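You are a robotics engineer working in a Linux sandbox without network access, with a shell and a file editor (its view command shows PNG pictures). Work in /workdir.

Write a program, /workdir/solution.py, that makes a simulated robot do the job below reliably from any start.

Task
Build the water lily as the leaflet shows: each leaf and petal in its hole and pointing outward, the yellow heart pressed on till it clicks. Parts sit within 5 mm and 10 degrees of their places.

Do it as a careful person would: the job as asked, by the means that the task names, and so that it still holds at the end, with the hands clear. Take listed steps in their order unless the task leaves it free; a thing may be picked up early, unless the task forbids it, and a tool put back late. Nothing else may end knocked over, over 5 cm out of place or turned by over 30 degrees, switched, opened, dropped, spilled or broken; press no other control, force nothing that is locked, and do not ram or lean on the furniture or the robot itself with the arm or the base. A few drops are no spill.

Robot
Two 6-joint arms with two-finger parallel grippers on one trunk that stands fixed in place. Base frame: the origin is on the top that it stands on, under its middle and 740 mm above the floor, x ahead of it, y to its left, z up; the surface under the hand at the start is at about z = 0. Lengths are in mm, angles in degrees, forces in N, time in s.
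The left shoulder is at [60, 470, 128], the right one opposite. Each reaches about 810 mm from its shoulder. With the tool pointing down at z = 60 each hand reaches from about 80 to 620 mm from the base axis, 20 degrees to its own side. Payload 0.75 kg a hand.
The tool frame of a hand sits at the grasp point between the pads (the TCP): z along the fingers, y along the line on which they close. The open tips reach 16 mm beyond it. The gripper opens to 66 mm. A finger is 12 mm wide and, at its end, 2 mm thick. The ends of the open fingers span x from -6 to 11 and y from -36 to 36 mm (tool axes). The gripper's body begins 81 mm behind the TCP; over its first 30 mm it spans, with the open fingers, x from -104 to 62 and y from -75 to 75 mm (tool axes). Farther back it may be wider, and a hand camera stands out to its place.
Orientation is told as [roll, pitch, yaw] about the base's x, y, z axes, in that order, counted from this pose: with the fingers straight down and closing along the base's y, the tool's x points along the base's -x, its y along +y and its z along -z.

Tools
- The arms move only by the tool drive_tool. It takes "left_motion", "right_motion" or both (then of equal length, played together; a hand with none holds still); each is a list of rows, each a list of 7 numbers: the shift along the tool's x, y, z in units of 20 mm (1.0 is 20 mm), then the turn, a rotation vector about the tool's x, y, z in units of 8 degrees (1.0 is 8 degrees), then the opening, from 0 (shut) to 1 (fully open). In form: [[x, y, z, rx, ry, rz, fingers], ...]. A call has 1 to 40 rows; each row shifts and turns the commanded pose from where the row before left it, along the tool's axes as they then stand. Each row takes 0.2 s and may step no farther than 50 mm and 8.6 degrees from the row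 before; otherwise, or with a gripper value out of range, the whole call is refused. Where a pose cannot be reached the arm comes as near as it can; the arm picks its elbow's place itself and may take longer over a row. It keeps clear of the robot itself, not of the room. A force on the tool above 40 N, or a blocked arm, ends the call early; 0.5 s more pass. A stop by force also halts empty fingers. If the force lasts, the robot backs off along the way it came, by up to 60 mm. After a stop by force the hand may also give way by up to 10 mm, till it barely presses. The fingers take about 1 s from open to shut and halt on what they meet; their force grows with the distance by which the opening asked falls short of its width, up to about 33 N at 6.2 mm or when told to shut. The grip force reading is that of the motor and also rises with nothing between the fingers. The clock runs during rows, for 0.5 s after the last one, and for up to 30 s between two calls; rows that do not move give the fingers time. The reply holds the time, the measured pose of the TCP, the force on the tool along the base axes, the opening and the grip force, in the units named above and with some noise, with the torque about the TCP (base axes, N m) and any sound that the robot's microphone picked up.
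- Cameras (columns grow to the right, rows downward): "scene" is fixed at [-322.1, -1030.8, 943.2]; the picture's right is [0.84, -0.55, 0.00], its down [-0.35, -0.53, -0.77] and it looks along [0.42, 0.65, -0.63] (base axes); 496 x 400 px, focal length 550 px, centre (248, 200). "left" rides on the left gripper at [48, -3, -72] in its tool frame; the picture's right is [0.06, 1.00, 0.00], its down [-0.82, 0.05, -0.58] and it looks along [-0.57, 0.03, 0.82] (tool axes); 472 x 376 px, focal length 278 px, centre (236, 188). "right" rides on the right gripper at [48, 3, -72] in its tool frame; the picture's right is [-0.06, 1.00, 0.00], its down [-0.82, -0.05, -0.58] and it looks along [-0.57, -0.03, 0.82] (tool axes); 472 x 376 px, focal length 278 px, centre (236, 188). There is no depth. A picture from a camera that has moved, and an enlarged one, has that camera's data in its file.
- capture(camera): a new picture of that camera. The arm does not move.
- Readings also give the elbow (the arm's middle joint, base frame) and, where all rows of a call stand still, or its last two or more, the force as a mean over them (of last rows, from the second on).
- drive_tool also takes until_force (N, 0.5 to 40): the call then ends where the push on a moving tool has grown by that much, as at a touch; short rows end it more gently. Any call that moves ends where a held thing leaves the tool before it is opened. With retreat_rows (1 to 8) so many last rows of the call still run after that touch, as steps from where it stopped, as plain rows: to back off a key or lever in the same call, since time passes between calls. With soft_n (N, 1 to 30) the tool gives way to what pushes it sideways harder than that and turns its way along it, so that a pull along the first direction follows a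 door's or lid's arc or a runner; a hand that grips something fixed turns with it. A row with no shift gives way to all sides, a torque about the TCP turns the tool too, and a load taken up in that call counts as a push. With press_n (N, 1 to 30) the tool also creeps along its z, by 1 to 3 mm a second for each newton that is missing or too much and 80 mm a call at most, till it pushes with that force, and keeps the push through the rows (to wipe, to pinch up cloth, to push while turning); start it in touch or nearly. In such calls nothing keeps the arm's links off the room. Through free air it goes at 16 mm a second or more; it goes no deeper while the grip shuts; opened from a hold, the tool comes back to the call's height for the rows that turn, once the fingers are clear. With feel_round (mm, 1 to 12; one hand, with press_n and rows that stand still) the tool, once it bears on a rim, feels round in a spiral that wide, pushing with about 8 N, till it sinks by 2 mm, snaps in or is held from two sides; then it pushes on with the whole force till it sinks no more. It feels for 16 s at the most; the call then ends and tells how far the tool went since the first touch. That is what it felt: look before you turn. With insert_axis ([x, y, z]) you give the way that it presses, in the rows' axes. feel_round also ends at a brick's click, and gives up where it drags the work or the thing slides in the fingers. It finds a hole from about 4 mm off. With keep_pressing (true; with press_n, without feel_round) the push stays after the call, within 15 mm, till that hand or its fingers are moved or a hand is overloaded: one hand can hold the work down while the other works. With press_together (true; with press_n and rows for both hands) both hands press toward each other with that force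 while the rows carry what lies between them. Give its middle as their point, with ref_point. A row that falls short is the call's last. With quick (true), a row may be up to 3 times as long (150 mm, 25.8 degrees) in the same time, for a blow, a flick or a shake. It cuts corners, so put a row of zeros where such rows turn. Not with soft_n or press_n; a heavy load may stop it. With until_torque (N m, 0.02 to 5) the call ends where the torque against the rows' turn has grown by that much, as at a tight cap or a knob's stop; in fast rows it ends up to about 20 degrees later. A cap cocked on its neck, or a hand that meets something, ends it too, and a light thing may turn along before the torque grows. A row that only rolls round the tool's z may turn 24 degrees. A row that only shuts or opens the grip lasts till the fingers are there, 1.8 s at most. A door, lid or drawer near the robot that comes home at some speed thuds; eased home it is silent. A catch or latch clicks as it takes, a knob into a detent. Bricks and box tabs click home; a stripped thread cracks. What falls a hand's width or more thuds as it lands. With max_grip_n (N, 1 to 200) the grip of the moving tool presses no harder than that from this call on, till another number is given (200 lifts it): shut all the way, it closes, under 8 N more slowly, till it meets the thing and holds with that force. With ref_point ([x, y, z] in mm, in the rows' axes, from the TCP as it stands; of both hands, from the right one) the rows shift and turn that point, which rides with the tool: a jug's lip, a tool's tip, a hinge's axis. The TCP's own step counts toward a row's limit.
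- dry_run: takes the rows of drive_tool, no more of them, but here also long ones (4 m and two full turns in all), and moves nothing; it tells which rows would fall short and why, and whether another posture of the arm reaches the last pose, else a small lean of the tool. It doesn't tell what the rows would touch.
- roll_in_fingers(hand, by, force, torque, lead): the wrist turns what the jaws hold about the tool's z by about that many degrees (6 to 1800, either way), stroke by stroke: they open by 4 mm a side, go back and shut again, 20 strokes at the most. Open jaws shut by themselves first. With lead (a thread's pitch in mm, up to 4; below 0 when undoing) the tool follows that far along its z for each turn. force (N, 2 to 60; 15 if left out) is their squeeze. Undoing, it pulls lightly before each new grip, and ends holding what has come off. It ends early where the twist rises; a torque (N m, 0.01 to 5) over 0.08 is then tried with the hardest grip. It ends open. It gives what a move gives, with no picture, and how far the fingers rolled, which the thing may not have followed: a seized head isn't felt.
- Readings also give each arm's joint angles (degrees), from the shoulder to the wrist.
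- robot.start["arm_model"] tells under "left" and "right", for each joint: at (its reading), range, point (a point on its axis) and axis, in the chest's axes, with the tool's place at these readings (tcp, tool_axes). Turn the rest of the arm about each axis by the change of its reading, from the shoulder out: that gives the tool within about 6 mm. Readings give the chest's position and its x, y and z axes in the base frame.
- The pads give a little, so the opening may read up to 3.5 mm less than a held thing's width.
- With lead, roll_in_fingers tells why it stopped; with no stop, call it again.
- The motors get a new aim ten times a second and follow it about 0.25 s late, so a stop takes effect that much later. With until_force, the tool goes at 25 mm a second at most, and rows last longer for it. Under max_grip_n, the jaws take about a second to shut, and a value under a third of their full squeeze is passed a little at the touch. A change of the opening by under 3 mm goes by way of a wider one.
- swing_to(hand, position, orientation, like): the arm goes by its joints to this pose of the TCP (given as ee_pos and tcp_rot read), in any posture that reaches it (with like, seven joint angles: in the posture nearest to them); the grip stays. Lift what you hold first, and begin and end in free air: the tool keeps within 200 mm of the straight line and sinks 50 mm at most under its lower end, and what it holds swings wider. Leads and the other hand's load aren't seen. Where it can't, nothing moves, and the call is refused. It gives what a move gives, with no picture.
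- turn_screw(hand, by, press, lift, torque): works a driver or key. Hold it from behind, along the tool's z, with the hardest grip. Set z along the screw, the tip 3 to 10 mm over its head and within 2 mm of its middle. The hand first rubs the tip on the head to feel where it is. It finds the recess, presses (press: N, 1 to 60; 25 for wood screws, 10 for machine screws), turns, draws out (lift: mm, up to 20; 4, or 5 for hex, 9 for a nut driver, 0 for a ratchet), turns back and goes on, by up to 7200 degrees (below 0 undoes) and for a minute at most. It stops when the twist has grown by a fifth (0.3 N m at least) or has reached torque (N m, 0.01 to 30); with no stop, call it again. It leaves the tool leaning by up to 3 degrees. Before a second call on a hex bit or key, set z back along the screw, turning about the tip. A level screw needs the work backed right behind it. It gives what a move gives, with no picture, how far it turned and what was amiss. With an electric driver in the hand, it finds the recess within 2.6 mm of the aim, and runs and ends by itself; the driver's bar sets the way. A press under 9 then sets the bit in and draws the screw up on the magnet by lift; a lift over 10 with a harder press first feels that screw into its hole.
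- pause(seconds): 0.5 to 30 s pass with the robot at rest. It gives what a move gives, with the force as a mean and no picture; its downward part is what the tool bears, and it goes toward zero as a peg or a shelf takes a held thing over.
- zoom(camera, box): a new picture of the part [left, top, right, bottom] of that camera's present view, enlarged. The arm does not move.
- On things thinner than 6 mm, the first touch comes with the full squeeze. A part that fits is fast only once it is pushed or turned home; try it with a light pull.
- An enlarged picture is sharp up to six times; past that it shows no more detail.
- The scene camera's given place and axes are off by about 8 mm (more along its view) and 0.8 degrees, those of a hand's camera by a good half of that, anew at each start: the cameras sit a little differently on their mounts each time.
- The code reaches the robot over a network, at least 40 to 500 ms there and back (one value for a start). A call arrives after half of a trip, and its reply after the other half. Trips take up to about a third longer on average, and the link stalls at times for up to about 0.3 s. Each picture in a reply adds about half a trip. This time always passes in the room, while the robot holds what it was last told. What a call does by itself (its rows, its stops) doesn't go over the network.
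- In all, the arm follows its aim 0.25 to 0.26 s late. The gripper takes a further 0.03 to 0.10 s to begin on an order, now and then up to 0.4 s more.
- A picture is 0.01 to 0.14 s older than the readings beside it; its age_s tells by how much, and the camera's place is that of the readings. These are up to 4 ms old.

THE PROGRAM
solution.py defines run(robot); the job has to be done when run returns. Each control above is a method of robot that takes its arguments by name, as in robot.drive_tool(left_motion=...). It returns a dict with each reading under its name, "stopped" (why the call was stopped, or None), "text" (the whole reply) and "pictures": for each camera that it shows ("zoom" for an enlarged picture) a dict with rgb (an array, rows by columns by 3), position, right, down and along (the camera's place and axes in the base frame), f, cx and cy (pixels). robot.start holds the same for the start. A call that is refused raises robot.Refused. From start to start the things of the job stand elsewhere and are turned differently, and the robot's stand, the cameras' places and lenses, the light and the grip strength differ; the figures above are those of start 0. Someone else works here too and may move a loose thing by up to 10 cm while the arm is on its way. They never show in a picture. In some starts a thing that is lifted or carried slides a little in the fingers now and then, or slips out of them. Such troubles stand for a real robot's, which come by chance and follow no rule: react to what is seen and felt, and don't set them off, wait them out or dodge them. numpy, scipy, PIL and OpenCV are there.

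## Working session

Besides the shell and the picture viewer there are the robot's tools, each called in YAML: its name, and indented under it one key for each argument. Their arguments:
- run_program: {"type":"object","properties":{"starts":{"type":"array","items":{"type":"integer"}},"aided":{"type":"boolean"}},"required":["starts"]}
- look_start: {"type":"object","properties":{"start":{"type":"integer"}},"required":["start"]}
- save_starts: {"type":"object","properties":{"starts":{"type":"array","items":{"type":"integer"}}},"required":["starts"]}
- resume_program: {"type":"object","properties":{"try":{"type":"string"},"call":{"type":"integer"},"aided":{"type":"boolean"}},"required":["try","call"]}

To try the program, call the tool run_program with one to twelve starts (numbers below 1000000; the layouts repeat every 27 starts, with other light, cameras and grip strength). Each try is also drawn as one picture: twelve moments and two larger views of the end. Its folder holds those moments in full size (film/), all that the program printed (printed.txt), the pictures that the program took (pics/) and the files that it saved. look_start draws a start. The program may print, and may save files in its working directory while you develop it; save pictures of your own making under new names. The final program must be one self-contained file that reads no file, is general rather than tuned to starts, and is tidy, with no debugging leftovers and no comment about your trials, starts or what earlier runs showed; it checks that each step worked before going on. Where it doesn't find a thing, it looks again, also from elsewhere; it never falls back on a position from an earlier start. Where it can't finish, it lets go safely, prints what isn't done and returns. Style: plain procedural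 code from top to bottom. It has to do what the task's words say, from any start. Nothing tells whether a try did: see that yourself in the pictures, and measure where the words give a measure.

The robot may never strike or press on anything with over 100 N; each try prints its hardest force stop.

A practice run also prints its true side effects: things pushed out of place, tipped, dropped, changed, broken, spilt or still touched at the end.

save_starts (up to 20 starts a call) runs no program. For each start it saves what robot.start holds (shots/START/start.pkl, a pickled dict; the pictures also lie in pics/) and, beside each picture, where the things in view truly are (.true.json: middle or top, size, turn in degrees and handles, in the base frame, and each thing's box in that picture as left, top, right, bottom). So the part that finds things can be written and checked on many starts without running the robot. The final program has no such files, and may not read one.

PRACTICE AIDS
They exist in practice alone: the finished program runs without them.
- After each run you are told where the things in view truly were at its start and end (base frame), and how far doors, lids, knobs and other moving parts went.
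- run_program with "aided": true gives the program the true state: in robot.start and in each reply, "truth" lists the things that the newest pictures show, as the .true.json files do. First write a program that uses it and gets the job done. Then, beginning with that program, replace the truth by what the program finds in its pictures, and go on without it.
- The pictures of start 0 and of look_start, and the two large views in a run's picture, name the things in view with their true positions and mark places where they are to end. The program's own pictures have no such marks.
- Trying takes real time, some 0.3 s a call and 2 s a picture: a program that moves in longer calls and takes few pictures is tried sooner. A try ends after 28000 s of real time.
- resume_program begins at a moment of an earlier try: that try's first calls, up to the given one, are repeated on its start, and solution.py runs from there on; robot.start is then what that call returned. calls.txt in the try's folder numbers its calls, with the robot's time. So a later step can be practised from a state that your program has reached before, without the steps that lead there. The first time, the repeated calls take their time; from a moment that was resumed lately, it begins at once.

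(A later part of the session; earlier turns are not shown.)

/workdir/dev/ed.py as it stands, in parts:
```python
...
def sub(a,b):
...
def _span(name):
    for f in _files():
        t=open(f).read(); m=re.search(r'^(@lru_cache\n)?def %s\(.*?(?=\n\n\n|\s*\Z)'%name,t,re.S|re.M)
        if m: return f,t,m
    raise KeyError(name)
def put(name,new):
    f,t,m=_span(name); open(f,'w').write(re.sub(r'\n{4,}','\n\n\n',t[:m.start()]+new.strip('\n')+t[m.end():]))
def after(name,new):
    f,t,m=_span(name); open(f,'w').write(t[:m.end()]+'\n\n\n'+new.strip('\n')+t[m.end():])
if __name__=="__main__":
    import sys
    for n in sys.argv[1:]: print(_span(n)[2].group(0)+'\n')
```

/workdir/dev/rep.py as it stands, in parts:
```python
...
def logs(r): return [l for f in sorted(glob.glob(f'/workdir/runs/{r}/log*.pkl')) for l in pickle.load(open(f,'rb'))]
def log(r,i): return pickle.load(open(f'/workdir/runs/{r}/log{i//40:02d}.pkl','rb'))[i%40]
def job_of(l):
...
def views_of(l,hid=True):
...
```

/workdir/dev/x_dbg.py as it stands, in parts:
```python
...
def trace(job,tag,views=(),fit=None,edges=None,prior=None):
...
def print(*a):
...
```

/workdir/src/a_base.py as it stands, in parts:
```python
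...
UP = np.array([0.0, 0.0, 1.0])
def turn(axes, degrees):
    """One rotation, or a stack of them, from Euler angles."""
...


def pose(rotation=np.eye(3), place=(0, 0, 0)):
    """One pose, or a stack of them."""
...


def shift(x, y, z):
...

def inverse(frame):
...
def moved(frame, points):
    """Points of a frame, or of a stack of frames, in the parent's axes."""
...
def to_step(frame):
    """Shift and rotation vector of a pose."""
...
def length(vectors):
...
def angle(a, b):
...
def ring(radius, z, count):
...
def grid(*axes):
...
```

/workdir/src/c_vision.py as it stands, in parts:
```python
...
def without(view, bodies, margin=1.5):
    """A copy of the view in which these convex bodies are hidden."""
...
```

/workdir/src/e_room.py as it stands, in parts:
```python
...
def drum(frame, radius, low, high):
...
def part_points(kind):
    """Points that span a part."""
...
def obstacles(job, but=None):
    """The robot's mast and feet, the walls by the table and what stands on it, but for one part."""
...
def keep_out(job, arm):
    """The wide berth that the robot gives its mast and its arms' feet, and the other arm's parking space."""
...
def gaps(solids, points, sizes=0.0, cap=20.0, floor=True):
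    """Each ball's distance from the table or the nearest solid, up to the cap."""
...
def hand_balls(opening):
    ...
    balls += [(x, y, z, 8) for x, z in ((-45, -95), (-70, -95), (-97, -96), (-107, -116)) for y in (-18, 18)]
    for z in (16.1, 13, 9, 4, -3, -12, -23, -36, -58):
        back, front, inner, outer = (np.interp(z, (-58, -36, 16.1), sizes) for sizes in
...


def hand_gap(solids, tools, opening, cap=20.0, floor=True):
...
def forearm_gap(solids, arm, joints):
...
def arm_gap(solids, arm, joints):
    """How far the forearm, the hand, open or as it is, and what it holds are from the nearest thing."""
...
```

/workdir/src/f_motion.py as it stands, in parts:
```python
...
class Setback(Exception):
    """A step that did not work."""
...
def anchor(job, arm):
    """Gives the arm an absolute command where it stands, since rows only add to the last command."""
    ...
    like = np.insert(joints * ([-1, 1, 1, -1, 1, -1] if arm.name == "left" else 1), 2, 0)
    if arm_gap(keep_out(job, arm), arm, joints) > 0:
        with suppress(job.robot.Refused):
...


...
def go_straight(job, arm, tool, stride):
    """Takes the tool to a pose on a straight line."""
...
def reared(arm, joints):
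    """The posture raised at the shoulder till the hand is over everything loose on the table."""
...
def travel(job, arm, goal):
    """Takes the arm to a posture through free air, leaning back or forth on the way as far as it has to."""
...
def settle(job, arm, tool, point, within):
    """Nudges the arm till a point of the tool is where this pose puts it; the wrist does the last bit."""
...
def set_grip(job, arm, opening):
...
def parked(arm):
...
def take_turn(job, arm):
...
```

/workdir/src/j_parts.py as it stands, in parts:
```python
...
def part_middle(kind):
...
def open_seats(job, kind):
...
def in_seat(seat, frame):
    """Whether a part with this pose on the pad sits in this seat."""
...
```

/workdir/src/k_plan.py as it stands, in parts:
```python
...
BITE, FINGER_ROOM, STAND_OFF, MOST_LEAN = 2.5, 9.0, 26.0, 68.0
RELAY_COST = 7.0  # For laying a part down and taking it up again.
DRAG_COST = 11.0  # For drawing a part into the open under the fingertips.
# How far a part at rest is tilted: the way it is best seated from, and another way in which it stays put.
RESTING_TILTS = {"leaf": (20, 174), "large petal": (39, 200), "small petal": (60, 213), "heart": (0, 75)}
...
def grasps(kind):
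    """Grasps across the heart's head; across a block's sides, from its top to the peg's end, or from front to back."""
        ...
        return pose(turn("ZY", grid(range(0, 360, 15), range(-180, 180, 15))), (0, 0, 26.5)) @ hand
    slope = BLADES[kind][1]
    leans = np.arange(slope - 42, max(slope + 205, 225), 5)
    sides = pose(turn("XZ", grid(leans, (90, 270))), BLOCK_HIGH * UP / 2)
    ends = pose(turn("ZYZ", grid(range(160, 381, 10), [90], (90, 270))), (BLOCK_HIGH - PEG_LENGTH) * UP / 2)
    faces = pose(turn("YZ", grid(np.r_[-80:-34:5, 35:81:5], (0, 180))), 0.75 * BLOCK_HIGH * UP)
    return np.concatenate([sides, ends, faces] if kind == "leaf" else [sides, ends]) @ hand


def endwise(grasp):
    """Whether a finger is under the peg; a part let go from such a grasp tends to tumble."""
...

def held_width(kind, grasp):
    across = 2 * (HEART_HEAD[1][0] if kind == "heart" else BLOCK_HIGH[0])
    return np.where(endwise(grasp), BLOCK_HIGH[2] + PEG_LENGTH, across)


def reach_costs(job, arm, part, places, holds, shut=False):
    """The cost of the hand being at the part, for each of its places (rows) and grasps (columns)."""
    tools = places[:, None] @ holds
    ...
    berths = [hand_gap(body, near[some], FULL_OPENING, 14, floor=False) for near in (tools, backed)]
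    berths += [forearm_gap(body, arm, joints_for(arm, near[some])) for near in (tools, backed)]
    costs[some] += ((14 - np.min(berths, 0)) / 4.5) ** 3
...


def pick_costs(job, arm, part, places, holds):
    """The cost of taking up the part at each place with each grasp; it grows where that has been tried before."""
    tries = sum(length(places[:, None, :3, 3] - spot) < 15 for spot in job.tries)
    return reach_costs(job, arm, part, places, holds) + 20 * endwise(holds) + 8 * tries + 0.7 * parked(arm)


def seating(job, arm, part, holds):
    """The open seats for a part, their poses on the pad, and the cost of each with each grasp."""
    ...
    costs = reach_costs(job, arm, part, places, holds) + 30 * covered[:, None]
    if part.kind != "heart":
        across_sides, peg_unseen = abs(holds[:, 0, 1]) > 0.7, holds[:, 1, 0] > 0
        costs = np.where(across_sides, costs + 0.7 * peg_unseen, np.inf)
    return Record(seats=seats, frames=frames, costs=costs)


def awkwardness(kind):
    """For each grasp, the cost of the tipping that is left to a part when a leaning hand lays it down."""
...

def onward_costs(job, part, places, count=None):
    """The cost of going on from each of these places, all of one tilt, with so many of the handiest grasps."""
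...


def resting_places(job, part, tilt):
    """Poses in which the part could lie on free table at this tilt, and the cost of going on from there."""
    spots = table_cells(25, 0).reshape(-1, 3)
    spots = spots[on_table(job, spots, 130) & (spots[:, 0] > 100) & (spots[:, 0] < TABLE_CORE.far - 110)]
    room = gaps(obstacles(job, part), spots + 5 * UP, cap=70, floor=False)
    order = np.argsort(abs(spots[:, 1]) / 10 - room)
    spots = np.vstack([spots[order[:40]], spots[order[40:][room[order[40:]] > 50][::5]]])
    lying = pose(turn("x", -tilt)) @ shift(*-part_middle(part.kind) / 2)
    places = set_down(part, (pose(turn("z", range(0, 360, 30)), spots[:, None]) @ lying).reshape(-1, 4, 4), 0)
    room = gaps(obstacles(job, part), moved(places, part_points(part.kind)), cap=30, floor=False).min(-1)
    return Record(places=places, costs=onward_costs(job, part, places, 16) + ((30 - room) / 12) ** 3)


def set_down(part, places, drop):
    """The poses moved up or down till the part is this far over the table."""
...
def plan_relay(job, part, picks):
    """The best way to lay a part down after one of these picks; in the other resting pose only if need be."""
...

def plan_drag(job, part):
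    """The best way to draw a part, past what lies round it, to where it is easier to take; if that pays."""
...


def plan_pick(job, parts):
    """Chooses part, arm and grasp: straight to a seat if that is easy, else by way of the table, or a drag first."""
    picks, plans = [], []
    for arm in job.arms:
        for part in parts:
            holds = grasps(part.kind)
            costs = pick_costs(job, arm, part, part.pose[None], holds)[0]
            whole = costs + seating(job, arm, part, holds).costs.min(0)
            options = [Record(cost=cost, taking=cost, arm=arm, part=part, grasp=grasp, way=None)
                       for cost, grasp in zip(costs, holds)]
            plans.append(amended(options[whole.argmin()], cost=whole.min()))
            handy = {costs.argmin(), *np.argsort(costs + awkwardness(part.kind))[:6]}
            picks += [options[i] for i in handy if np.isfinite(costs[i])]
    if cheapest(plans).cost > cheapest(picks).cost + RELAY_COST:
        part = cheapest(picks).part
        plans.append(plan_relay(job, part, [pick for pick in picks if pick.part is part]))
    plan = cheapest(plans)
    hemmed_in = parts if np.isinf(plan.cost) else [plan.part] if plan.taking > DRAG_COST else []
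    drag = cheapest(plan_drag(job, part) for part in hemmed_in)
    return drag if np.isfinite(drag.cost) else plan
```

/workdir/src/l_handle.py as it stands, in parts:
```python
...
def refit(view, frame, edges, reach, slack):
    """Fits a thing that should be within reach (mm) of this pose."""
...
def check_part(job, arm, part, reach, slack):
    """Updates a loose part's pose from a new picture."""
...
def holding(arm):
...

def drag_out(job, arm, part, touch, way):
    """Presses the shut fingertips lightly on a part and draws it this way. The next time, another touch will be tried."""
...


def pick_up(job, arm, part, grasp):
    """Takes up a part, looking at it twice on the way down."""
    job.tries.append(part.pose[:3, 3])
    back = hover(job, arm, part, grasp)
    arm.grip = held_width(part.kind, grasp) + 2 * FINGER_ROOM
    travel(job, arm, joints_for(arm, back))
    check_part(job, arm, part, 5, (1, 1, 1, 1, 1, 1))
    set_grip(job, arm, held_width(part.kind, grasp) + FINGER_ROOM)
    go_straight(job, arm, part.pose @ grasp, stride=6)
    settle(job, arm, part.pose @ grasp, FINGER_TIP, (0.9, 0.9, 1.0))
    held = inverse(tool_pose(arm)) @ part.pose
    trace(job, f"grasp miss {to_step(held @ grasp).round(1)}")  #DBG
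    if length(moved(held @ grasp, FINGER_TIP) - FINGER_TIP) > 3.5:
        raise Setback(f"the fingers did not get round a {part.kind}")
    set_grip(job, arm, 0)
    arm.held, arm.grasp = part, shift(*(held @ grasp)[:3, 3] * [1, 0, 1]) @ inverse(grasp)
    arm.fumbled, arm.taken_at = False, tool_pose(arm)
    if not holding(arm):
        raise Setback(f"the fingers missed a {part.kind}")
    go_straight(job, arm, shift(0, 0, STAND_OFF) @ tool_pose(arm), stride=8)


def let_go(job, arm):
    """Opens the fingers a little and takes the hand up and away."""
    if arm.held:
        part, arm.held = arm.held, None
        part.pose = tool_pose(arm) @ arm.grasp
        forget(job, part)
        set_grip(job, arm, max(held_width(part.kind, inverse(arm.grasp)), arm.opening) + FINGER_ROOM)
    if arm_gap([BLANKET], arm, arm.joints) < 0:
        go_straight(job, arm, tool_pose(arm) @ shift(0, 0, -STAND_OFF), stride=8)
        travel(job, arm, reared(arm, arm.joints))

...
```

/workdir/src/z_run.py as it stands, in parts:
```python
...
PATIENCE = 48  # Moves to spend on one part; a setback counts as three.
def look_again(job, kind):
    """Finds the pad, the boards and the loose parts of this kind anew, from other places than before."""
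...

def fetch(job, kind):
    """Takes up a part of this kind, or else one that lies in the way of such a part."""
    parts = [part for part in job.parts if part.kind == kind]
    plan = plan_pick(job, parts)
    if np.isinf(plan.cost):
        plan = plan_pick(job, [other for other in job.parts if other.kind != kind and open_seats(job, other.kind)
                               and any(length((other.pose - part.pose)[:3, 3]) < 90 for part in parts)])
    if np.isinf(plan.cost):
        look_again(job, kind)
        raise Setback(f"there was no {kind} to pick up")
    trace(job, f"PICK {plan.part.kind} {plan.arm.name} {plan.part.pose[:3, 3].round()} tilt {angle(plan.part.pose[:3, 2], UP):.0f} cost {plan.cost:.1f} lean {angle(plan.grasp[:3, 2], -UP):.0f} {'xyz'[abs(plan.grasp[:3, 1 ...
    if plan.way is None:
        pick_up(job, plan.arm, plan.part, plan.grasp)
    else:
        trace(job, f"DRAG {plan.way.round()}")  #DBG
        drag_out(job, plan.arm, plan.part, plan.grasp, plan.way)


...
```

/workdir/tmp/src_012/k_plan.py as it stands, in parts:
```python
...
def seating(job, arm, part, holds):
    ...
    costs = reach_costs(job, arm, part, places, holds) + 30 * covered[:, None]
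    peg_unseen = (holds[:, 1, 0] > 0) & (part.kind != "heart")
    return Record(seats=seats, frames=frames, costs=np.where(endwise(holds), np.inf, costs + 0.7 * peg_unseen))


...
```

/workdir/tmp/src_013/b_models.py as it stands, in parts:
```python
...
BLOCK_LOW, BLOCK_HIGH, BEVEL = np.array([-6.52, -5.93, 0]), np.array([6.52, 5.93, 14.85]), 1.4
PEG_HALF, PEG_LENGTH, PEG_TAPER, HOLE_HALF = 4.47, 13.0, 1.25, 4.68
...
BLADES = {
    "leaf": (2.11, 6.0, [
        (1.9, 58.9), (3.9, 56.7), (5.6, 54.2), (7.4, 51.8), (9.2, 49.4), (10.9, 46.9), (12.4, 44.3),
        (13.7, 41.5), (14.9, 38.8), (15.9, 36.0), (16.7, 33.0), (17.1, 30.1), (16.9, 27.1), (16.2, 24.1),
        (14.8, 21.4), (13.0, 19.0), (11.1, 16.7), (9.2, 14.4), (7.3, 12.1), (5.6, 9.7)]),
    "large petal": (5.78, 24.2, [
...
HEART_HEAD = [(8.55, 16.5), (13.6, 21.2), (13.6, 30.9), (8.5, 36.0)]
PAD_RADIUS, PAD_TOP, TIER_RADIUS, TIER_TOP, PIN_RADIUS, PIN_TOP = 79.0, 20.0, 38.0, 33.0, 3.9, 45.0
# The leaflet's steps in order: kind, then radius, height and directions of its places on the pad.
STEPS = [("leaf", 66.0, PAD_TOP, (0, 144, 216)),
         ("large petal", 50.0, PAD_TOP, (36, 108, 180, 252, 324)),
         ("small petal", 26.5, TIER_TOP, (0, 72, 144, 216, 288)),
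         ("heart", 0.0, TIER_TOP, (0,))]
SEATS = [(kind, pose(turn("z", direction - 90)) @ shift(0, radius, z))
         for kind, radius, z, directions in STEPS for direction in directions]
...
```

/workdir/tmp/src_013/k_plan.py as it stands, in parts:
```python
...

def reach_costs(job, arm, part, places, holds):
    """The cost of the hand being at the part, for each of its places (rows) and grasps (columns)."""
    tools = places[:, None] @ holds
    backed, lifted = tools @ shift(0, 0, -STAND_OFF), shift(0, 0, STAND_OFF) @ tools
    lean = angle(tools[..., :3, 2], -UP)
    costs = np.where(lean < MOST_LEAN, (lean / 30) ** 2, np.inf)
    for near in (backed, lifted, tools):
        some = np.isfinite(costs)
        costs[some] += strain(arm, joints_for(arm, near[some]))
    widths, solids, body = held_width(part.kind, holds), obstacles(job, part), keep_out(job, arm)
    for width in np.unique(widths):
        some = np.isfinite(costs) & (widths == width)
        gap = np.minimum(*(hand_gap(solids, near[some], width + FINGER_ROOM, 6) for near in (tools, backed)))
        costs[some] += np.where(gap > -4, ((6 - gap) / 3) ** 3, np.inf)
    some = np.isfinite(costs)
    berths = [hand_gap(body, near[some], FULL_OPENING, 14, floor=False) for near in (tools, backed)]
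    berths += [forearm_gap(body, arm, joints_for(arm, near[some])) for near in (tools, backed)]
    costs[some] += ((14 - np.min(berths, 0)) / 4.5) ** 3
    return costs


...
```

View /workdir/tmp/m.png

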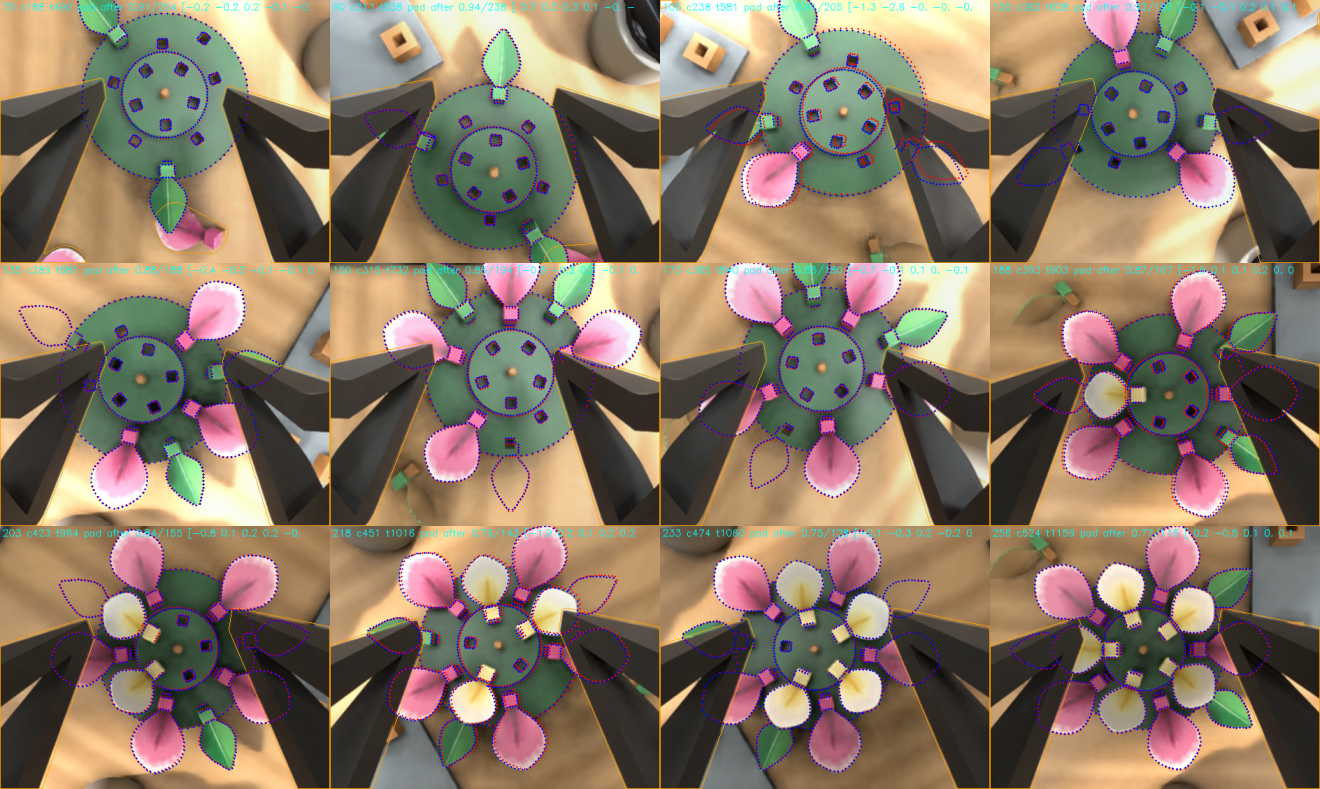

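```bash
cd /workdir/runs; grep -E "^92 " 014_start2/trace.txt; echo; grep -E "PICK|Setback|INJECT|lay down|DRAG|seated (8|9|1.) " 014_start3/trace.txt | sed -n '/INJECT drop small/,$p' | cut -c1-110 | head -48
```

```text
92 c213 t538 PICK large petal left [139. 176. 12.] tilt 39 cost 1.3 lean 12 x

272 c584 t1403 INJECT drop small petal
## Setback: injected drop.
279 c609 t1461 PICK small petal right [ 145. -109. 11.] tilt 60 cost 4.1 lean 31 x
293 c636 t1512 seated 9 0.95/51 [ 0. -0.7 0.9 1.9 -0.2 0.1]
294 c636 t1512 PICK small petal left [187. -59. 11.] tilt 61 cost 5.1 lean 36 x
## Setback: a small petal is not seen where it was.
321 c695 t1685 PICK small petal right [ 472. -123. 11.] tilt 52 cost 8.5 lean 31 x
335 c726 t1752 seated 8 0.92/51 [-0.1 -0.3 1. 0.5 -0.3 0.3]
336 c726 t1752 PICK small petal right [ 303. -369. 11.] tilt 59 cost 10.7 lean 61 x
341 c739 t1779 deliver seat 10 cost inf lay down 10.7 [251. 7. 11.] up [ 0. -0.9 0.5]
373 c803 t1976 PICK small petal left [249. 6. 10.] tilt 59 cost 2.9 lean 16 x
387 c829 t2032 seated 12 0.92/51 [-0.2 -0.3 1.5 1.3 -0.1 0.5]
388 c829 t2032 PICK small petal right [ 207. -232. 18.] tilt 147 cost 34.5 lean 166 x
393 c842 t2068 deliver seat 10 cost inf lay down 28.2 [226. -7. 42.] up [ 0. -1. -0.2]
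396 c852 t2103 PICK small petal left [227. -8. 10.] tilt 60 cost 5.2 lean 16 x
410 c885 t2174 seated 11 0.94/51 [ 0.1 -0.5 0.7 1.8 -0.3 -0.2]
411 c885 t2174 PICK small petal right [476. 9. 31.] tilt 64 cost 46.8 lean 56 x
## Setback: the fingers did not get round a small petal.
415 c904 t2216 PICK small petal right [476. 9. 31.] tilt 64 cost 65.2 lean 66 x
## Setback: a small petal is not seen where it was.
466 c996 t2481 PICK small petal left [423. -5. 33.] tilt 1 cost 44.1 lean 29 x
467 c996 t2481 DRAG [-43. -25. 0.]
502 c1074 t2734 PICK small petal left [426. 25. 34.] tilt 0 cost 34.0 lean 6 x
507 c1090 t2765 deliver seat 10 cost inf lay down 25.8 [126. 643. 12.] up [-0. -0.8 0.6]
510 c1099 t2795 PICK small petal left [123. 645. 10.] tilt 60 cost 16.1 lean 6 x
520 c1121 t2872 deliver seat 10 cost inf lay down 14.2 [197. 211. 12.] up [ 0. -0.8 0.6]
523 c1130 t2900 PICK small petal right [196. 211. 10.] tilt 60 cost 4.6 lean 21 x
537 c1160 t2963 seated 10 0.96/51 [-0. -0.4 1.4 1.6 -0.2 0.9]
538 c1160 t2963 PICK heart left [312. 380. 8.] tilt 1 cost 1.2 lean 15 y
544 c1174 t2998 INJECT drop heart
## Setback: injected drop.
569 c1223 t3123 PICK heart right [420. 6. 69.] tilt 123 cost 21.9 lean 105 y
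574 c1235 t3155 deliver seat 13 cost inf lay down 19.0 [ 122. -254. 20.] up [ 0.4 -0.9 0.1]
577 c1244 t3182 PICK heart right [ 118. -264. 15.] tilt 92 cost 4.8 lean 45 y
## Setback: injected short press.
603 c1299 t3301 PICK heart right [412. 4. 31.] tilt 92 cost 114.5 lean 95 y
604 c1299 t3301 DRAG [13. 22. 0.]
## Setback: a heart is not seen where it was.
613 c1322 t3368 PICK heart right [412. 4. 31.] tilt 91 cost 107.9 lean 95 y
614 c1322 t3368 DRAG [13. 22. 0.]
## Setback: a heart is not seen where it was.
623 c1345 t3437 PICK heart right [410. 4. 34.] tilt 100 cost 125.3 lean 102 y
624 c1345 t3437 DRAG [13. 22. 0.]
## Setback: a heart is not seen where it was.
655 c1392 t3561 seated 8 0.88/34 [-0. -0.1 -0.5 0.9 -0.1 0.3]
656 c1392 t3561 seated 9 0.28/44 [-0.1 0.4 2.2 -0.8 -0.1 -0.3]
657 c1392 t3561 seated 10 0.91/52 [-0. -0.2 2.2 0.1 -0.1 -0.2]
658 c1392 t3561 seated 11 0.85/38 [ 0. -0.1 -0.7 0.5 -0.8 1.4]
```

```bash
cd /workdir/dev; grep -c DRAG_COST ../src/k_plan.py; cp -r ../src ../tmp/src_014; cat > e6.py <<'E'
from ed import *
for n in ('touches','plan_drag','drag_out'): put(n,'')
sub('''DRAG_COST = 11.0  # For drawing a part into the open under the fingertips.
''','')
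put('reach_costs','''
def reach_costs(job, arm, part, places, holds):
    """The cost of the hand being at the part, for each of its places (rows) and grasps (columns)."""
    tools = places[:, None] @ holds
    backed, lifted = tools @ shift(0, 0, -STAND_OFF), shift(0, 0, STAND_OFF) @ tools
    lean = angle(tools[..., :3, 2], -UP)
    costs = np.where(lean < MOST_LEAN, (lean / 30) ** 2, np.inf)
    for near in (backed, lifted, tools):
        some = np.isfinite(costs)
        costs[some] += strain(arm, joints_for(arm, near[some]))
    widths, solids = held_width(part.kind, holds), obstacles(job, part)
    for width in np.unique(widths):
        some = np.isfinite(costs) & (widths == width)
        gap = np.minimum(*(hand_gap(solids, near[some], width + FINGER_ROOM, 6) for near in (tools, backed)))
        costs[some] += np.where(gap > -4, ((6 - gap) / 3) ** 3, np.inf)
    some = np.isfinite(costs)
    gap = np.minimum(*(berth(job, arm, joints_for(arm, near[some])) for near in (tools, backed)))
    costs[some] += np.interp(gap, (-20, 0, 5, 10, 14), (130, 30, 8, 1, 0), left=np.inf)
    return costs
''')
after('forearm_gap','''
def berth(job, arm, joints):
    """How far the arm is from where the robot would halt it; the robot goes by its readings and by open fingers."""
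    body = keep_out(job, arm)
    return np.minimum(hand_gap(body, links(arm.shoulder, joints)[-1], FULL_OPENING, floor=False), forearm_gap(body, arm, joints))
''')
sub('''    if arm_gap(keep_out(job, arm), arm, joints) > 0:''','''    if berth(job, arm, joints) > 0:''')
sub('''    slope = BLADES[kind][1]
''','''    height, slope, _ = BLADES[kind]
''')
sub('''    faces = pose(turn("YZ", grid(np.r_[-80:-34:5, 35:81:5], (0, 180))), 0.75 * BLOCK_HIGH * UP)
    return np.concatenate([sides, ends, faces] if kind == "leaf" else [sides, ends]) @ hand
''','''    over_blade = max(height + (BLOCK_HIGH[1] + FINGER_ROOM / 2) * np.tan(np.radians(slope)) + BITE, 11)
    faces = pose(turn("YZ", grid(range(-80, 81, 5), (0, 180))), over_blade * UP)
    return np.concatenate([sides, ends, faces] if over_blade < BLOCK_HIGH[2] else [sides, ends]) @ hand
''')
after('endwise','''
def shakiness(holds):
    """The cost of grasps that hold less well than one across the block's sides."""
    return 20 * endwise(holds) + 6 * (abs(holds[:, 1, 1]) > 0.7)
''')
put('shakiness','''
def shakiness(kind, holds):
    """The cost of grasps that hold less well than one across the block's sides."""
    return (20 * endwise(holds) + 6 * (abs(holds[:, 1, 1]) > 0.7)) * (kind != "heart")
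''')
put('pick_costs','''
def pick_costs(job, arm, part, places, holds):
    """The cost of taking up the part at each place with each grasp; it grows where that has been tried before."""
    tries = sum(length(places[:, None, :3, 3] - spot) < 15 for spot in job.tries)
    return reach_costs(job, arm, part, places, holds) + shakiness(part.kind, holds) + 8 * tries + 0.7 * parked(arm)
''')
put('onward_costs','''
def onward_costs(job, part, places):
    """The cost of taking up the part at each of these places, all of one tilt, and of going on from there."""
    holds, costs = grasps(part.kind), np.inf
    lean = angle((places[0] @ holds)[:, :3, 2], -UP)
    for arm in job.arms:
        after = np.minimum(seating(job, arm, part, holds).costs.min(0), 5 * RELAY_COST + awkwardness(part.kind))
        best = np.argsort(np.where(lean < 56, after + shakiness(part.kind, holds) + (lean / 30) ** 2, np.inf))[:16]
        costs = np.minimum(costs, (pick_costs(job, arm, part, places, holds[best]) + after[best]).min(1))
    return costs
''')
put('resting_places','''
def resting_places(job, part, tilt):
    """Poses in which the part could lie on free table at this tilt, and the cost of going on from there."""
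    solids = obstacles(job, part) + [drum(job.fixtures["pad"], LILY_RADIUS - 15, 0, PIN_TOP)]
    spots = table_cells(25, 0).reshape(-1, 3)
    spots = spots[on_table(job, spots, 130) & (spots[:, 0] > 100) & (spots[:, 0] < TABLE_CORE.far - 110)]
    room = gaps(solids, spots + 5 * UP, cap=70, floor=False)
    order = np.argsort(abs(spots[:, 1]) / 10 - room)
    spots = np.vstack([spots[order[:40]], spots[order[40:][room[order[40:]] > 50][::5]]])
    lying = pose(turn("x", -tilt)) @ shift(*-part_middle(part.kind) / 2)
    places = set_down(part, (pose(turn("z", range(0, 360, 30)), spots[:, None]) @ lying).reshape(-1, 4, 4), 0)
    room = gaps(solids, moved(places, part_points(part.kind)), cap=30, floor=False).min(-1)
    return Record(places=places, costs=onward_costs(job, part, places) + ((30 - room) / 12) ** 3)
''')
sub('''# The leaflet's steps in order''','''LILY_RADIUS = 125.0
# The leaflet's steps in order''')
put('plan_pick','''
def plan_pick(job, parts):
    """Chooses part, arm and grasp: straight to a seat if that is easy, else by way of the table."""
    picks, plans = [], []
    for arm in job.arms:
        for part in parts:
            holds = grasps(part.kind)
            costs = pick_costs(job, arm, part, part.pose[None], holds)[0]
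            whole = costs + seating(job, arm, part, holds).costs.min(0)
            plans.append(Record(cost=whole.min(), arm=arm, part=part, grasp=holds[whole.argmin()]))
            handy = {costs.argmin(), *np.argsort(costs + awkwardness(part.kind))[:6]}
            picks += [Record(cost=costs[i], arm=arm, part=part, grasp=holds[i]) for i in handy if np.isfinite(costs[i])]
    if cheapest(plans).cost > cheapest(picks).cost + RELAY_COST:
        part = cheapest(picks).part
        plans.append(plan_relay(job, part, [pick for pick in picks if pick.part is part]))
    return cheapest(plans)


def in_the_way(job, kind):
    """The loose parts that would be covered, or hard to grasp, once all of this kind are seated."""
    shade = moved(job.fixtures["pad"] @ [SEATED[seat] for seat in open_seats(job, kind)], part_points(kind))
    found = []
    for part in job.parts:
        points = part_points(part.kind)
        room = length(moved(part.pose, points)[:, None, :2] - shade.reshape(-1, 3)[:, :2]).min(1)
        if open_seats(job, part.kind) and (room < np.where(length(points[:, :2]) < 10, 16, 4)).any():
            found.append(part)
    return found


def way_out(job, arm):
    """The shift along the table after which the held part can be lifted past what lies over it."""
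    part, solids = arm.held, obstacles(job, arm.held)
    ways = np.vstack([np.zeros(3)] + [ring(far, 3, 12) for far in (15, 30, 45)])
    path = np.concatenate([np.linspace(0 * ways, ways, 6), ways + np.arange(5, 60, 5)[:, None, None] * UP])
    tools = pose(place=path) @ tool_pose(arm)
    room = gaps(solids, moved(tools @ arm.grasp, part_points(part.kind)), cap=1, floor=False)
    rubbing = (room[0] - room.min(0)).sum(1) - 10 * hand_gap(solids, tools, arm.opening, 2).min(0)
    joints = joints_for(arm, tools[5])
    return ways[np.argmin(rubbing + length(ways) / 3 + strain(arm, joints) - np.minimum(3 * berth(job, arm, joints), 30))]
''')
put('hover','')
put('pick_up','''
def pick_up(job, arm, part, grasp):
    """Takes up a part, looking at it twice on the way down."""
    job.tries.append(part.pose[:3, 3])
    take_turn(job, arm)
    arm.grip, back = FULL_OPENING, grasp @ shift(0, 0, -STAND_OFF)
    above, middle = reared(arm, joints_for(arm, part.pose @ back)), moved(part.pose, part_middle(part.kind))
    in_view = angle(moved(inverse(tool_pose(arm, above) @ camera_mount(arm)), middle), UP) < 26
    if in_view or not look_at(job, [arm], middle, 170, roll=above[5]):
        travel(job, arm, above)
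    anchor(job, arm)
    check_part(job, arm, part, 10, (2, 2, 2, 1.5, 1.5, 1.5))
    arm.grip = held_width(part.kind, grasp) + 2 * FINGER_ROOM
    travel(job, arm, joints_for(arm, part.pose @ back))
    check_part(job, arm, part, 5, (1, 1, 1, 1, 1, 1))
    set_grip(job, arm, held_width(part.kind, grasp) + FINGER_ROOM)
    go_straight(job, arm, part.pose @ grasp, stride=6)
    settle(job, arm, part.pose @ grasp, FINGER_TIP, (0.9, 0.9, 1.0))
    miss = inverse(tool_pose(arm)) @ part.pose @ grasp
    trace(job, f"grasp miss {to_step(miss).round(1)}")  #DBG
    if length(moved(miss, FINGER_TIP) - FINGER_TIP) > 3.5:
        raise Setback(f"the fingers did not get round a {part.kind}")
    set_grip(job, arm, 0)
    arm.held, arm.grasp = part, shift(*miss[:3, 3] * [1, 0, 1]) @ inverse(grasp)
    arm.fumbled, arm.taken_at = False, tool_pose(arm)
    if not holding(arm):
        raise Setback(f"the fingers missed a {part.kind}")
    for way in (way_out(job, arm), STAND_OFF * UP):
        if way.any():
            if way[2] < 9: trace(job, f"WAY OUT {way.round()}")  #DBG
            go_straight(job, arm, shift(*way) @ tool_pose(arm), stride=8)
''')
put('fetch','''
def fetch(job, kind):
    """Takes up a part that is in the lily's way, or one of this kind, or else one that lies in its way."""
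    parts = [part for part in job.parts if part.kind == kind]
    plan = plan_pick(job, in_the_way(job, kind) if job.effort < PATIENCE / 2 else [])
    if np.isinf(plan.cost):
        plan = plan_pick(job, parts)
    if np.isinf(plan.cost):
        plan = plan_pick(job, [other for other in job.parts if other.kind != kind and open_seats(job, other.kind)
                               and any(length((other.pose - part.pose)[:3, 3]) < 90 for part in parts)])
    if np.isinf(plan.cost):
        look_again(job, kind)
        raise Setback(f"there was no {kind} to pick up")
    trace(job, f"PICK {plan.part.kind} {plan.arm.name} {plan.part.pose[:3, 3].round()} tilt {angle(plan.part.pose[:3, 2], UP):.0f} cost {plan.cost:.1f} lean {angle(plan.grasp[:3, 2], -UP):.0f} {'xyz'[abs(plan.grasp[:3, 1]).argmax()]}" + " EARLY" * (plan.part.kind != kind))  #DBG
    pick_up(job, plan.arm, plan.part, plan.grasp)
''')
E
python e6.py; python ed.py check_seats plan_relay; sed -i "/p.way is not None/d" t4.py; python t4.py 013_start4 165 013_start21 119 134 149 & python t4.py 012_start0 76 85 112 014_start9 90 110; wait
```

```text
3
def check_seats(job, seats):
    """Looks whether these parts sit in their places; one that is not seen there counts as lost."""
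    for _ in range(2):
        middle = moved(job.fixtures["pad"], np.mean([SEATED[seat][:3, 3] for seat in seats], 0) / 2)
        arm = look_at(job, job.arms, middle, 190 + 4 * len(seats))
        if arm:
            view = without_loose(job, snap(job, arm))
            pad = refit(view, job.fixtures["pad"], pad_edges(job.filled), 12, (5, 5, 5, 2, 2, 4))
            trace(job, "pad after", [view], pad, pad_edges(job.filled), job.fixtures["pad"])  #DBG
            if pad.share > 0.6:
                break
        find_pad(job)
    else:
        raise Setback("the lily is not to be seen well")
    note_sighting(job, "pad", view, pad)
    for seat in seats:
        kind = SEATS[seat][0]
        others = [moved(pad.pose @ SEATED[other], part_points(SEATS[other][0])) for other in job.filled
                  if other > seat and SEATS[other][0] != kind]
        fit = refit(without(view, others, 0.5), pad.pose @ SEATED[seat], seated_edges(kind), 3, (0.5, 0.5, 3, 1.5, 1.5, 1.5))
        trace(job, f"seated {seat}", [view], fit, seated_edges(kind), pad.pose @ SEATED[seat])  #DBG
        sits = fit.share > 0.5 and in_seat(seat, inverse(pad.pose) @ fit.pose) or kind == "heart" and job.clicked
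        if fit.amount > 12 and not sits:
            job.filled.remove(seat)
            forget(job, Record(kind=kind, pose=fit.pose))

def plan_relay(job, part, picks):
    """The best way to lay a part down after one of these picks; in the other resting pose only if need be."""
    plans = []
    for tilt in RESTING_TILTS[part.kind]:
        if picks and cheapest(plans).cost > 2 * RELAY_COST:
            rests = resting_places(job, part, tilt)
            for pick in picks:
                laying = laying_down(job, pick.arm, part, pick.grasp, rests)
                plans.append(amended(pick, cost=pick.cost + RELAY_COST + laying.cost, laying=laying))
    return cheapest(plans)

4 165 lar l [ 88. 342.] up[ 0.  -0.6  0.8] cost 17.9 pick 1.9 y lean 42 -> [125.   0.  14.] up[-0.1 -0.5  0.9] lean 33 tips [8, 168] drop 1 4s
0 76 lea r [ 282. -461.] up[ 1.   0.3 -0. ] cost 24.8 pick 4.8 y lean 21 -> [ 304. -643.   15.] up[ 0.3 -0.3  0.9] lean 65 tips [16, 151] drop 1 4s
21 119 lar l [195. 405.] up[ 0.  -0.6  0.8] cost 17.5 pick 1.7 y lean 39 -> [100. -50.  14.] up[ 0.  -0.5  0.9] lean 31 tips [8, 169] drop 1 4s
0 85 lea r [  85. -628.] up[1.  0.3 0. ] cost 47.1 pick 1.9 z lean 5 -> [ 429. -618.   22.] up[ 0.6 -0.1  0.8] lean 57 tips [40, 141] drop 9 4s
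21 134 lar l [189. 493.] up[ 0.  -0.6  0.8] cost 53.9 pick 38.1 y lean 39 -> [100. -50.  14.] up[ 0.  -0.5  0.9] lean 31 tips [8, 169] drop 1 5s
0 112 lea l [ 71. -90.] up[1.  0.3 0. ] cost 38.6 pick 23.0 y lean 60 -> [154.  82.  14.] up[ 0.1 -0.3  1. ] lean 28 tips [8, 157] drop 1 4s
9 90 lea r [ 284. -153.] up[-0.9  0.3  0. ] cost 41.7 pick 5.9 z lean 49 -> [ 108. -161.   24.] up[-0.4 -0.5  0.8] lean 56 tips [24, 137] drop 1 3s
21 149 lar l [189. 493.] up[ 0.  -0.6  0.8] cost 53.8 pick 38.0 y lean 39 -> [100. -50.  14.] up[ 0.  -0.5  0.9] lean 31 tips [8, 169] drop 1 5s
9 110 lea l [ 93. -48.] up[-1.   0.3  0. ] cost 63.7 pick 18.4 z lean 3 -> [108. 211.  22.] up[-0.6 -0.1  0.8] lean 57 tips [40, 141] drop 9 4s
```

```bash
cd /workdir/dev; cat > e7.py <<'E'
from ed import *
put('grasps','''
@lru_cache
def grasps(kind):
    """Grasps across the heart's head; across a block's sides, its ends, or its front and back; across a blade."""
    hand = pose(DOWN) @ shift(-FINGER_TIP[0], 0, BITE - FINGER_TIP[2])
    if kind == "heart":
        return pose(turn("ZY", grid(range(0, 360, 15), range(-180, 180, 15))), (0, 0, 26.5)) @ hand
    height, slope, outline = BLADES[kind]
    leans = np.arange(slope - 42, max(slope + 205, 225), 5)
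    over_blade = max(height + (BLOCK_HIGH[1] + FINGER_ROOM / 2) * np.tan(np.radians(slope)) + BITE, 11)
    found = [pose(turn("XZ", grid(leans, (90, 270))), BLOCK_HIGH * UP / 2),
             pose(turn("ZYZ", grid(range(160, 381, 10), [90], (90, 270))), (BLOCK_HIGH - PEG_LENGTH) * UP / 2),
             blade(kind).frame @ pose(turn("XZ", grid(range(-220, 41, 10), (90, 270))), (0, max(outline)[1], 0))]
    if over_blade < BLOCK_HIGH[2]:
        found.append(pose(turn("YZ", grid(range(-80, 81, 5), (0, 180))), over_blade * UP))
    return np.concatenate(found) @ hand


def by_blade(grasp):
    return moved(grasp, FINGER_TIP)[..., 1] > 14
''')
put('shakiness','''
def shakiness(kind, holds):
    """The cost of grasps that hold less well than one across the block's sides or the heart's head."""
    return (20 * endwise(holds) + 12 * by_blade(holds) + 6 * (abs(holds[:, 1, 1]) > 0.7)) * (kind != "heart")
''')
put('held_width','''
def held_width(kind, grasp):
    if kind == "heart":
        return np.full(grasp.shape[:-2], 2 * HEART_HEAD[1][0])
    across = np.where(by_blade(grasp), blade(kind).half[:, 0].max(), BLOCK_HIGH[0])
    return np.where(endwise(grasp), BLOCK_HIGH[2] + PEG_LENGTH, 2 * across)
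''')
sub('''    if part.kind != "heart":
        across_sides, peg_unseen = abs(holds[:, 0, 1]) > 0.7, holds[:, 1, 0] > 0
        costs = np.where(across_sides, costs + 0.7 * peg_unseen, np.inf)
''','''    peg_unseen = (holds[:, 1, 0] > 0) & (part.kind != "heart")
    costs = np.where(shakiness(part.kind, holds) > 0, np.inf, costs + 0.7 * peg_unseen)
''')
sub('''    """Looks whether these parts sit in their places; one that is not seen there counts as lost."""''',
    '''    """Looks whether the parts, above all these, sit in their places; one that is not seen there counts as lost."""''')
sub('''    for seat in seats:
        kind = SEATS[seat][0]
        others =''','''    for seat in sorted(job.filled):
        kind = SEATS[seat][0]
        others =''')
sub('''        trace(job, f"seated {seat}", [view], fit, seated_edges(kind), pad.pose @ SEATED[seat])  #DBG
        sits = fit.share > 0.5 and in_seat(seat, inverse(pad.pose) @ fit.pose) or kind == "heart" and job.clicked
        if fit.amount > 12 and not sits:
''','''        sits = fit.share > (0.5 if seat in seats else 0.25) and in_seat(seat, inverse(pad.pose) @ fit.pose)
        if seat in seats or fit.amount > 12 and not sits: trace(job, f"seated {seat}" + " GONE" * (fit.amount > 12 and not sits), [view], fit, seated_edges(kind), pad.pose @ SEATED[seat])  #DBG
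        if fit.amount > 12 and not sits and not (kind == "heart" and job.clicked):
''')
sub('" GONE" * (fit.amount > 12 and not sits)','" GONE" * bool(fit.amount > 12 and not sits)')
E
python e7.py; cat > t9.py <<'E'
from rep import *
np.set_printoptions(precision=1,suppress=True,linewidth=200)
for r in sys.argv[1:]:
    n=0;bad=[]; way=[]
    for l in logs(r):
        if ' PICK ' in l['text'] and len(l['filled']) in (0,3,8) and len(l['filled']) not in [w[0] for w in way]:
            job=job_of(l); kind=next(k for k,*_ in STEPS if open_seats(job,k)); way.append((len(l['filled']),[p.kind[:3] for p in in_the_way(job,kind)]))
        if 'pad after' not in l['text']: continue
        view=views_of(l)[0]; pad=l['fit']
        for seat in l['filled']:
            kind = SEATS[seat][0]
            others = [moved(pad.pose @ SEATED[o], part_points(SEATS[o][0])) for o in l['filled'] if o > seat and SEATS[o][0] != kind]
            fit = refit(without(view, others, 0.5), pad.pose @ SEATED[seat], seated_edges(kind), 3, (0.5, 0.5, 3, 1.5, 1.5, 1.5))
            if fit.amount>12:
                n+=1
                if fit.share<0.55 or not in_seat(seat, inverse(pad.pose) @ fit.pose): bad.append(f"{l['text'].split()[0]}:{seat} {fit.share:.2f}/{fit.amount:.0f} {'' if in_seat(seat, inverse(pad.pose) @ fit.pose) else to_step(inverse(pad.pose@SEATED[seat])@fit.pose)}")
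    print(r,n,bad[:6],way,flush=True)
E
python t9.py 013_start0 013_start25 013_start10 013_start6 013_start5 013_start21 014_start24 & python t9.py 013_start7 013_start9 013_start13 013_start15 013_start16 014_start2 014_start20; wait; python t4.py 013_start21 134 232
```

```text
013_start7 109 [] [(0, []), (3, []), (8, [])]
013_start0 113 [] [(0, []), (3, []), (8, [])]
013_start9 113 [] [(0, ['lea', 'hea']), (3, []), (8, [])]
013_start25 113 [] [(0, []), (3, []), (8, [])]
013_start13 110 [] [(0, []), (3, []), (8, [])]
013_start10 115 [] [(0, []), (3, []), (8, [])]
013_start15 106 [] [(0, []), (3, []), (8, [])]
013_start6 115 [] [(0, []), (3, []), (8, [])]
013_start16 116 [] [(0, []), (3, []), (8, [])]
013_start5 114 [] [(0, []), (3, []), (8, [])]
013_start21 77 [] [(0, ['sma']), (3, ['sma']), (8, [])]
014_start2 112 ['135:0 0.10/50 ', '150:0 0.15/60 ', '173:0 0.14/60 ', '203:0 0.02/35 ', '218:0 0.02/28 ', '233:0 0.02/27 '] [(0, ['lar', 'lea']), (3, []), (8, [])]
014_start24 117 [] [(0, []), (3, []), (8, [])]
014_start20 112 ['306:13 0.98/50 [-0.   0.   4.5 -0.1 -0.2 -0. ]'] [(0, []), (3, []), (8, [])]
21 134 lar l [189. 493.] up[ 0.  -0.6  0.8] cost 21.8 pick 1.0 x lean 15 -> [100. -50.  14.] up[ 0.  -0.5  0.9] lean 7 tips [8, 169] drop 1 3s
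21 232 sma l [296.  44.] up[-0.   0.6 -0.8] cost 93.3 pick 13.2 x lean 33 -> [128. 150.  16.] up[ 0.   0.7 -0.8] lean 27 tips [161, 8] drop 1 5s
```

```bash
cd /workdir/dev; python - <<'E'
from ed import *
sub("for z in (16.1, 13, 9, 4, -3, -12, -23, -36, -58):","for z in (16.1, 13, 9, 4, *range(-2, -59, -7)):")
E
cat > t7.py <<'E'
from rep import *
np.set_printoptions(precision=1,suppress=True,linewidth=200)
l=log('014_start2',308); job=job_of(l); arm=[a for a in job.arms if a.held][0]; g=inverse(arm.grasp); arm.mishaps=[]
print(g[:3],seating(job,arm,arm.held,g[None]).costs)
home=job.fixtures['pad']@SEATS[0][1]
print([hand_gap(obstacles(job,arm.held),shift(0,0,z)@home@g,13).round(1) for z in range(0,50,5)])
print([gaps(obstacles(job,arm.held),moved(shift(0,0,z)@home,part_points('leaf'))).min().round(1) for z in range(0,70,5)])
E
python t7.py; sed -n '/^308 /,/^316 /p' ../runs/014_start2/trace.txt | cut -c1-110; python rep.py 014_start2 309 311 313
```

```text
[[-0.  -1.  -0.   0.2]
 [-0.9  0.  -0.4  8.7]
 [ 0.4  0.  -0.9 18.1]] [[2.3]]
[np.float64(-0.0), np.float64(0.7), np.float64(0.6), np.float64(-1.6), np.float64(-1.4), np.float64(-1.3), np.float64(-1.9), np.float64(-2.9), np.float64(-4.5), np.float64(-1.4)]
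[np.float64(-8.0), np.float64(-7.0), np.float64(-2.0), np.float64(3.0), np.float64(3.3), np.float64(-0.2), np.float64(-3.6), np.float64(-2.2), np.float64(-0.3), np.float64(-3.7), np.float64(-2.1), np.float64(-1.3), np.float64(-3.8), np.float64(-0.4)]
308 c599 t1339 deliver seat 0 cost 2.3
309 c601 t1344 check hold 0.94/23 [ 0. 0.1 -0.1 0.1 0. -0. ]
310 c601 t1344 check pad 0.71/74 [-1. 0.2 0.3 0. -0.1 0. ]
311 c603 t1349 check hold slid 0.68/28 [ 0.2 3.9 4.3 26. 0.2 -0.8]
312 c603 t1349 check pad 0.73/36 [-7.4 0. -0.5 -0. -0. -0.3]
313 c610 t1361 peg at [ 1.1 -1.4 18.1]
314 c611 t1363 peg at [ 0.3 -1.3 17.8]
315 c612 t1367 peg ends [-0.2 -2. 17.7] aim -1 True
## Setback: a leaf did not go into its place.
316 c618 t1374 check hold slid 0.77/25 [-0.2 0.4 -1.6 7.7 0.1 -0.1]
```

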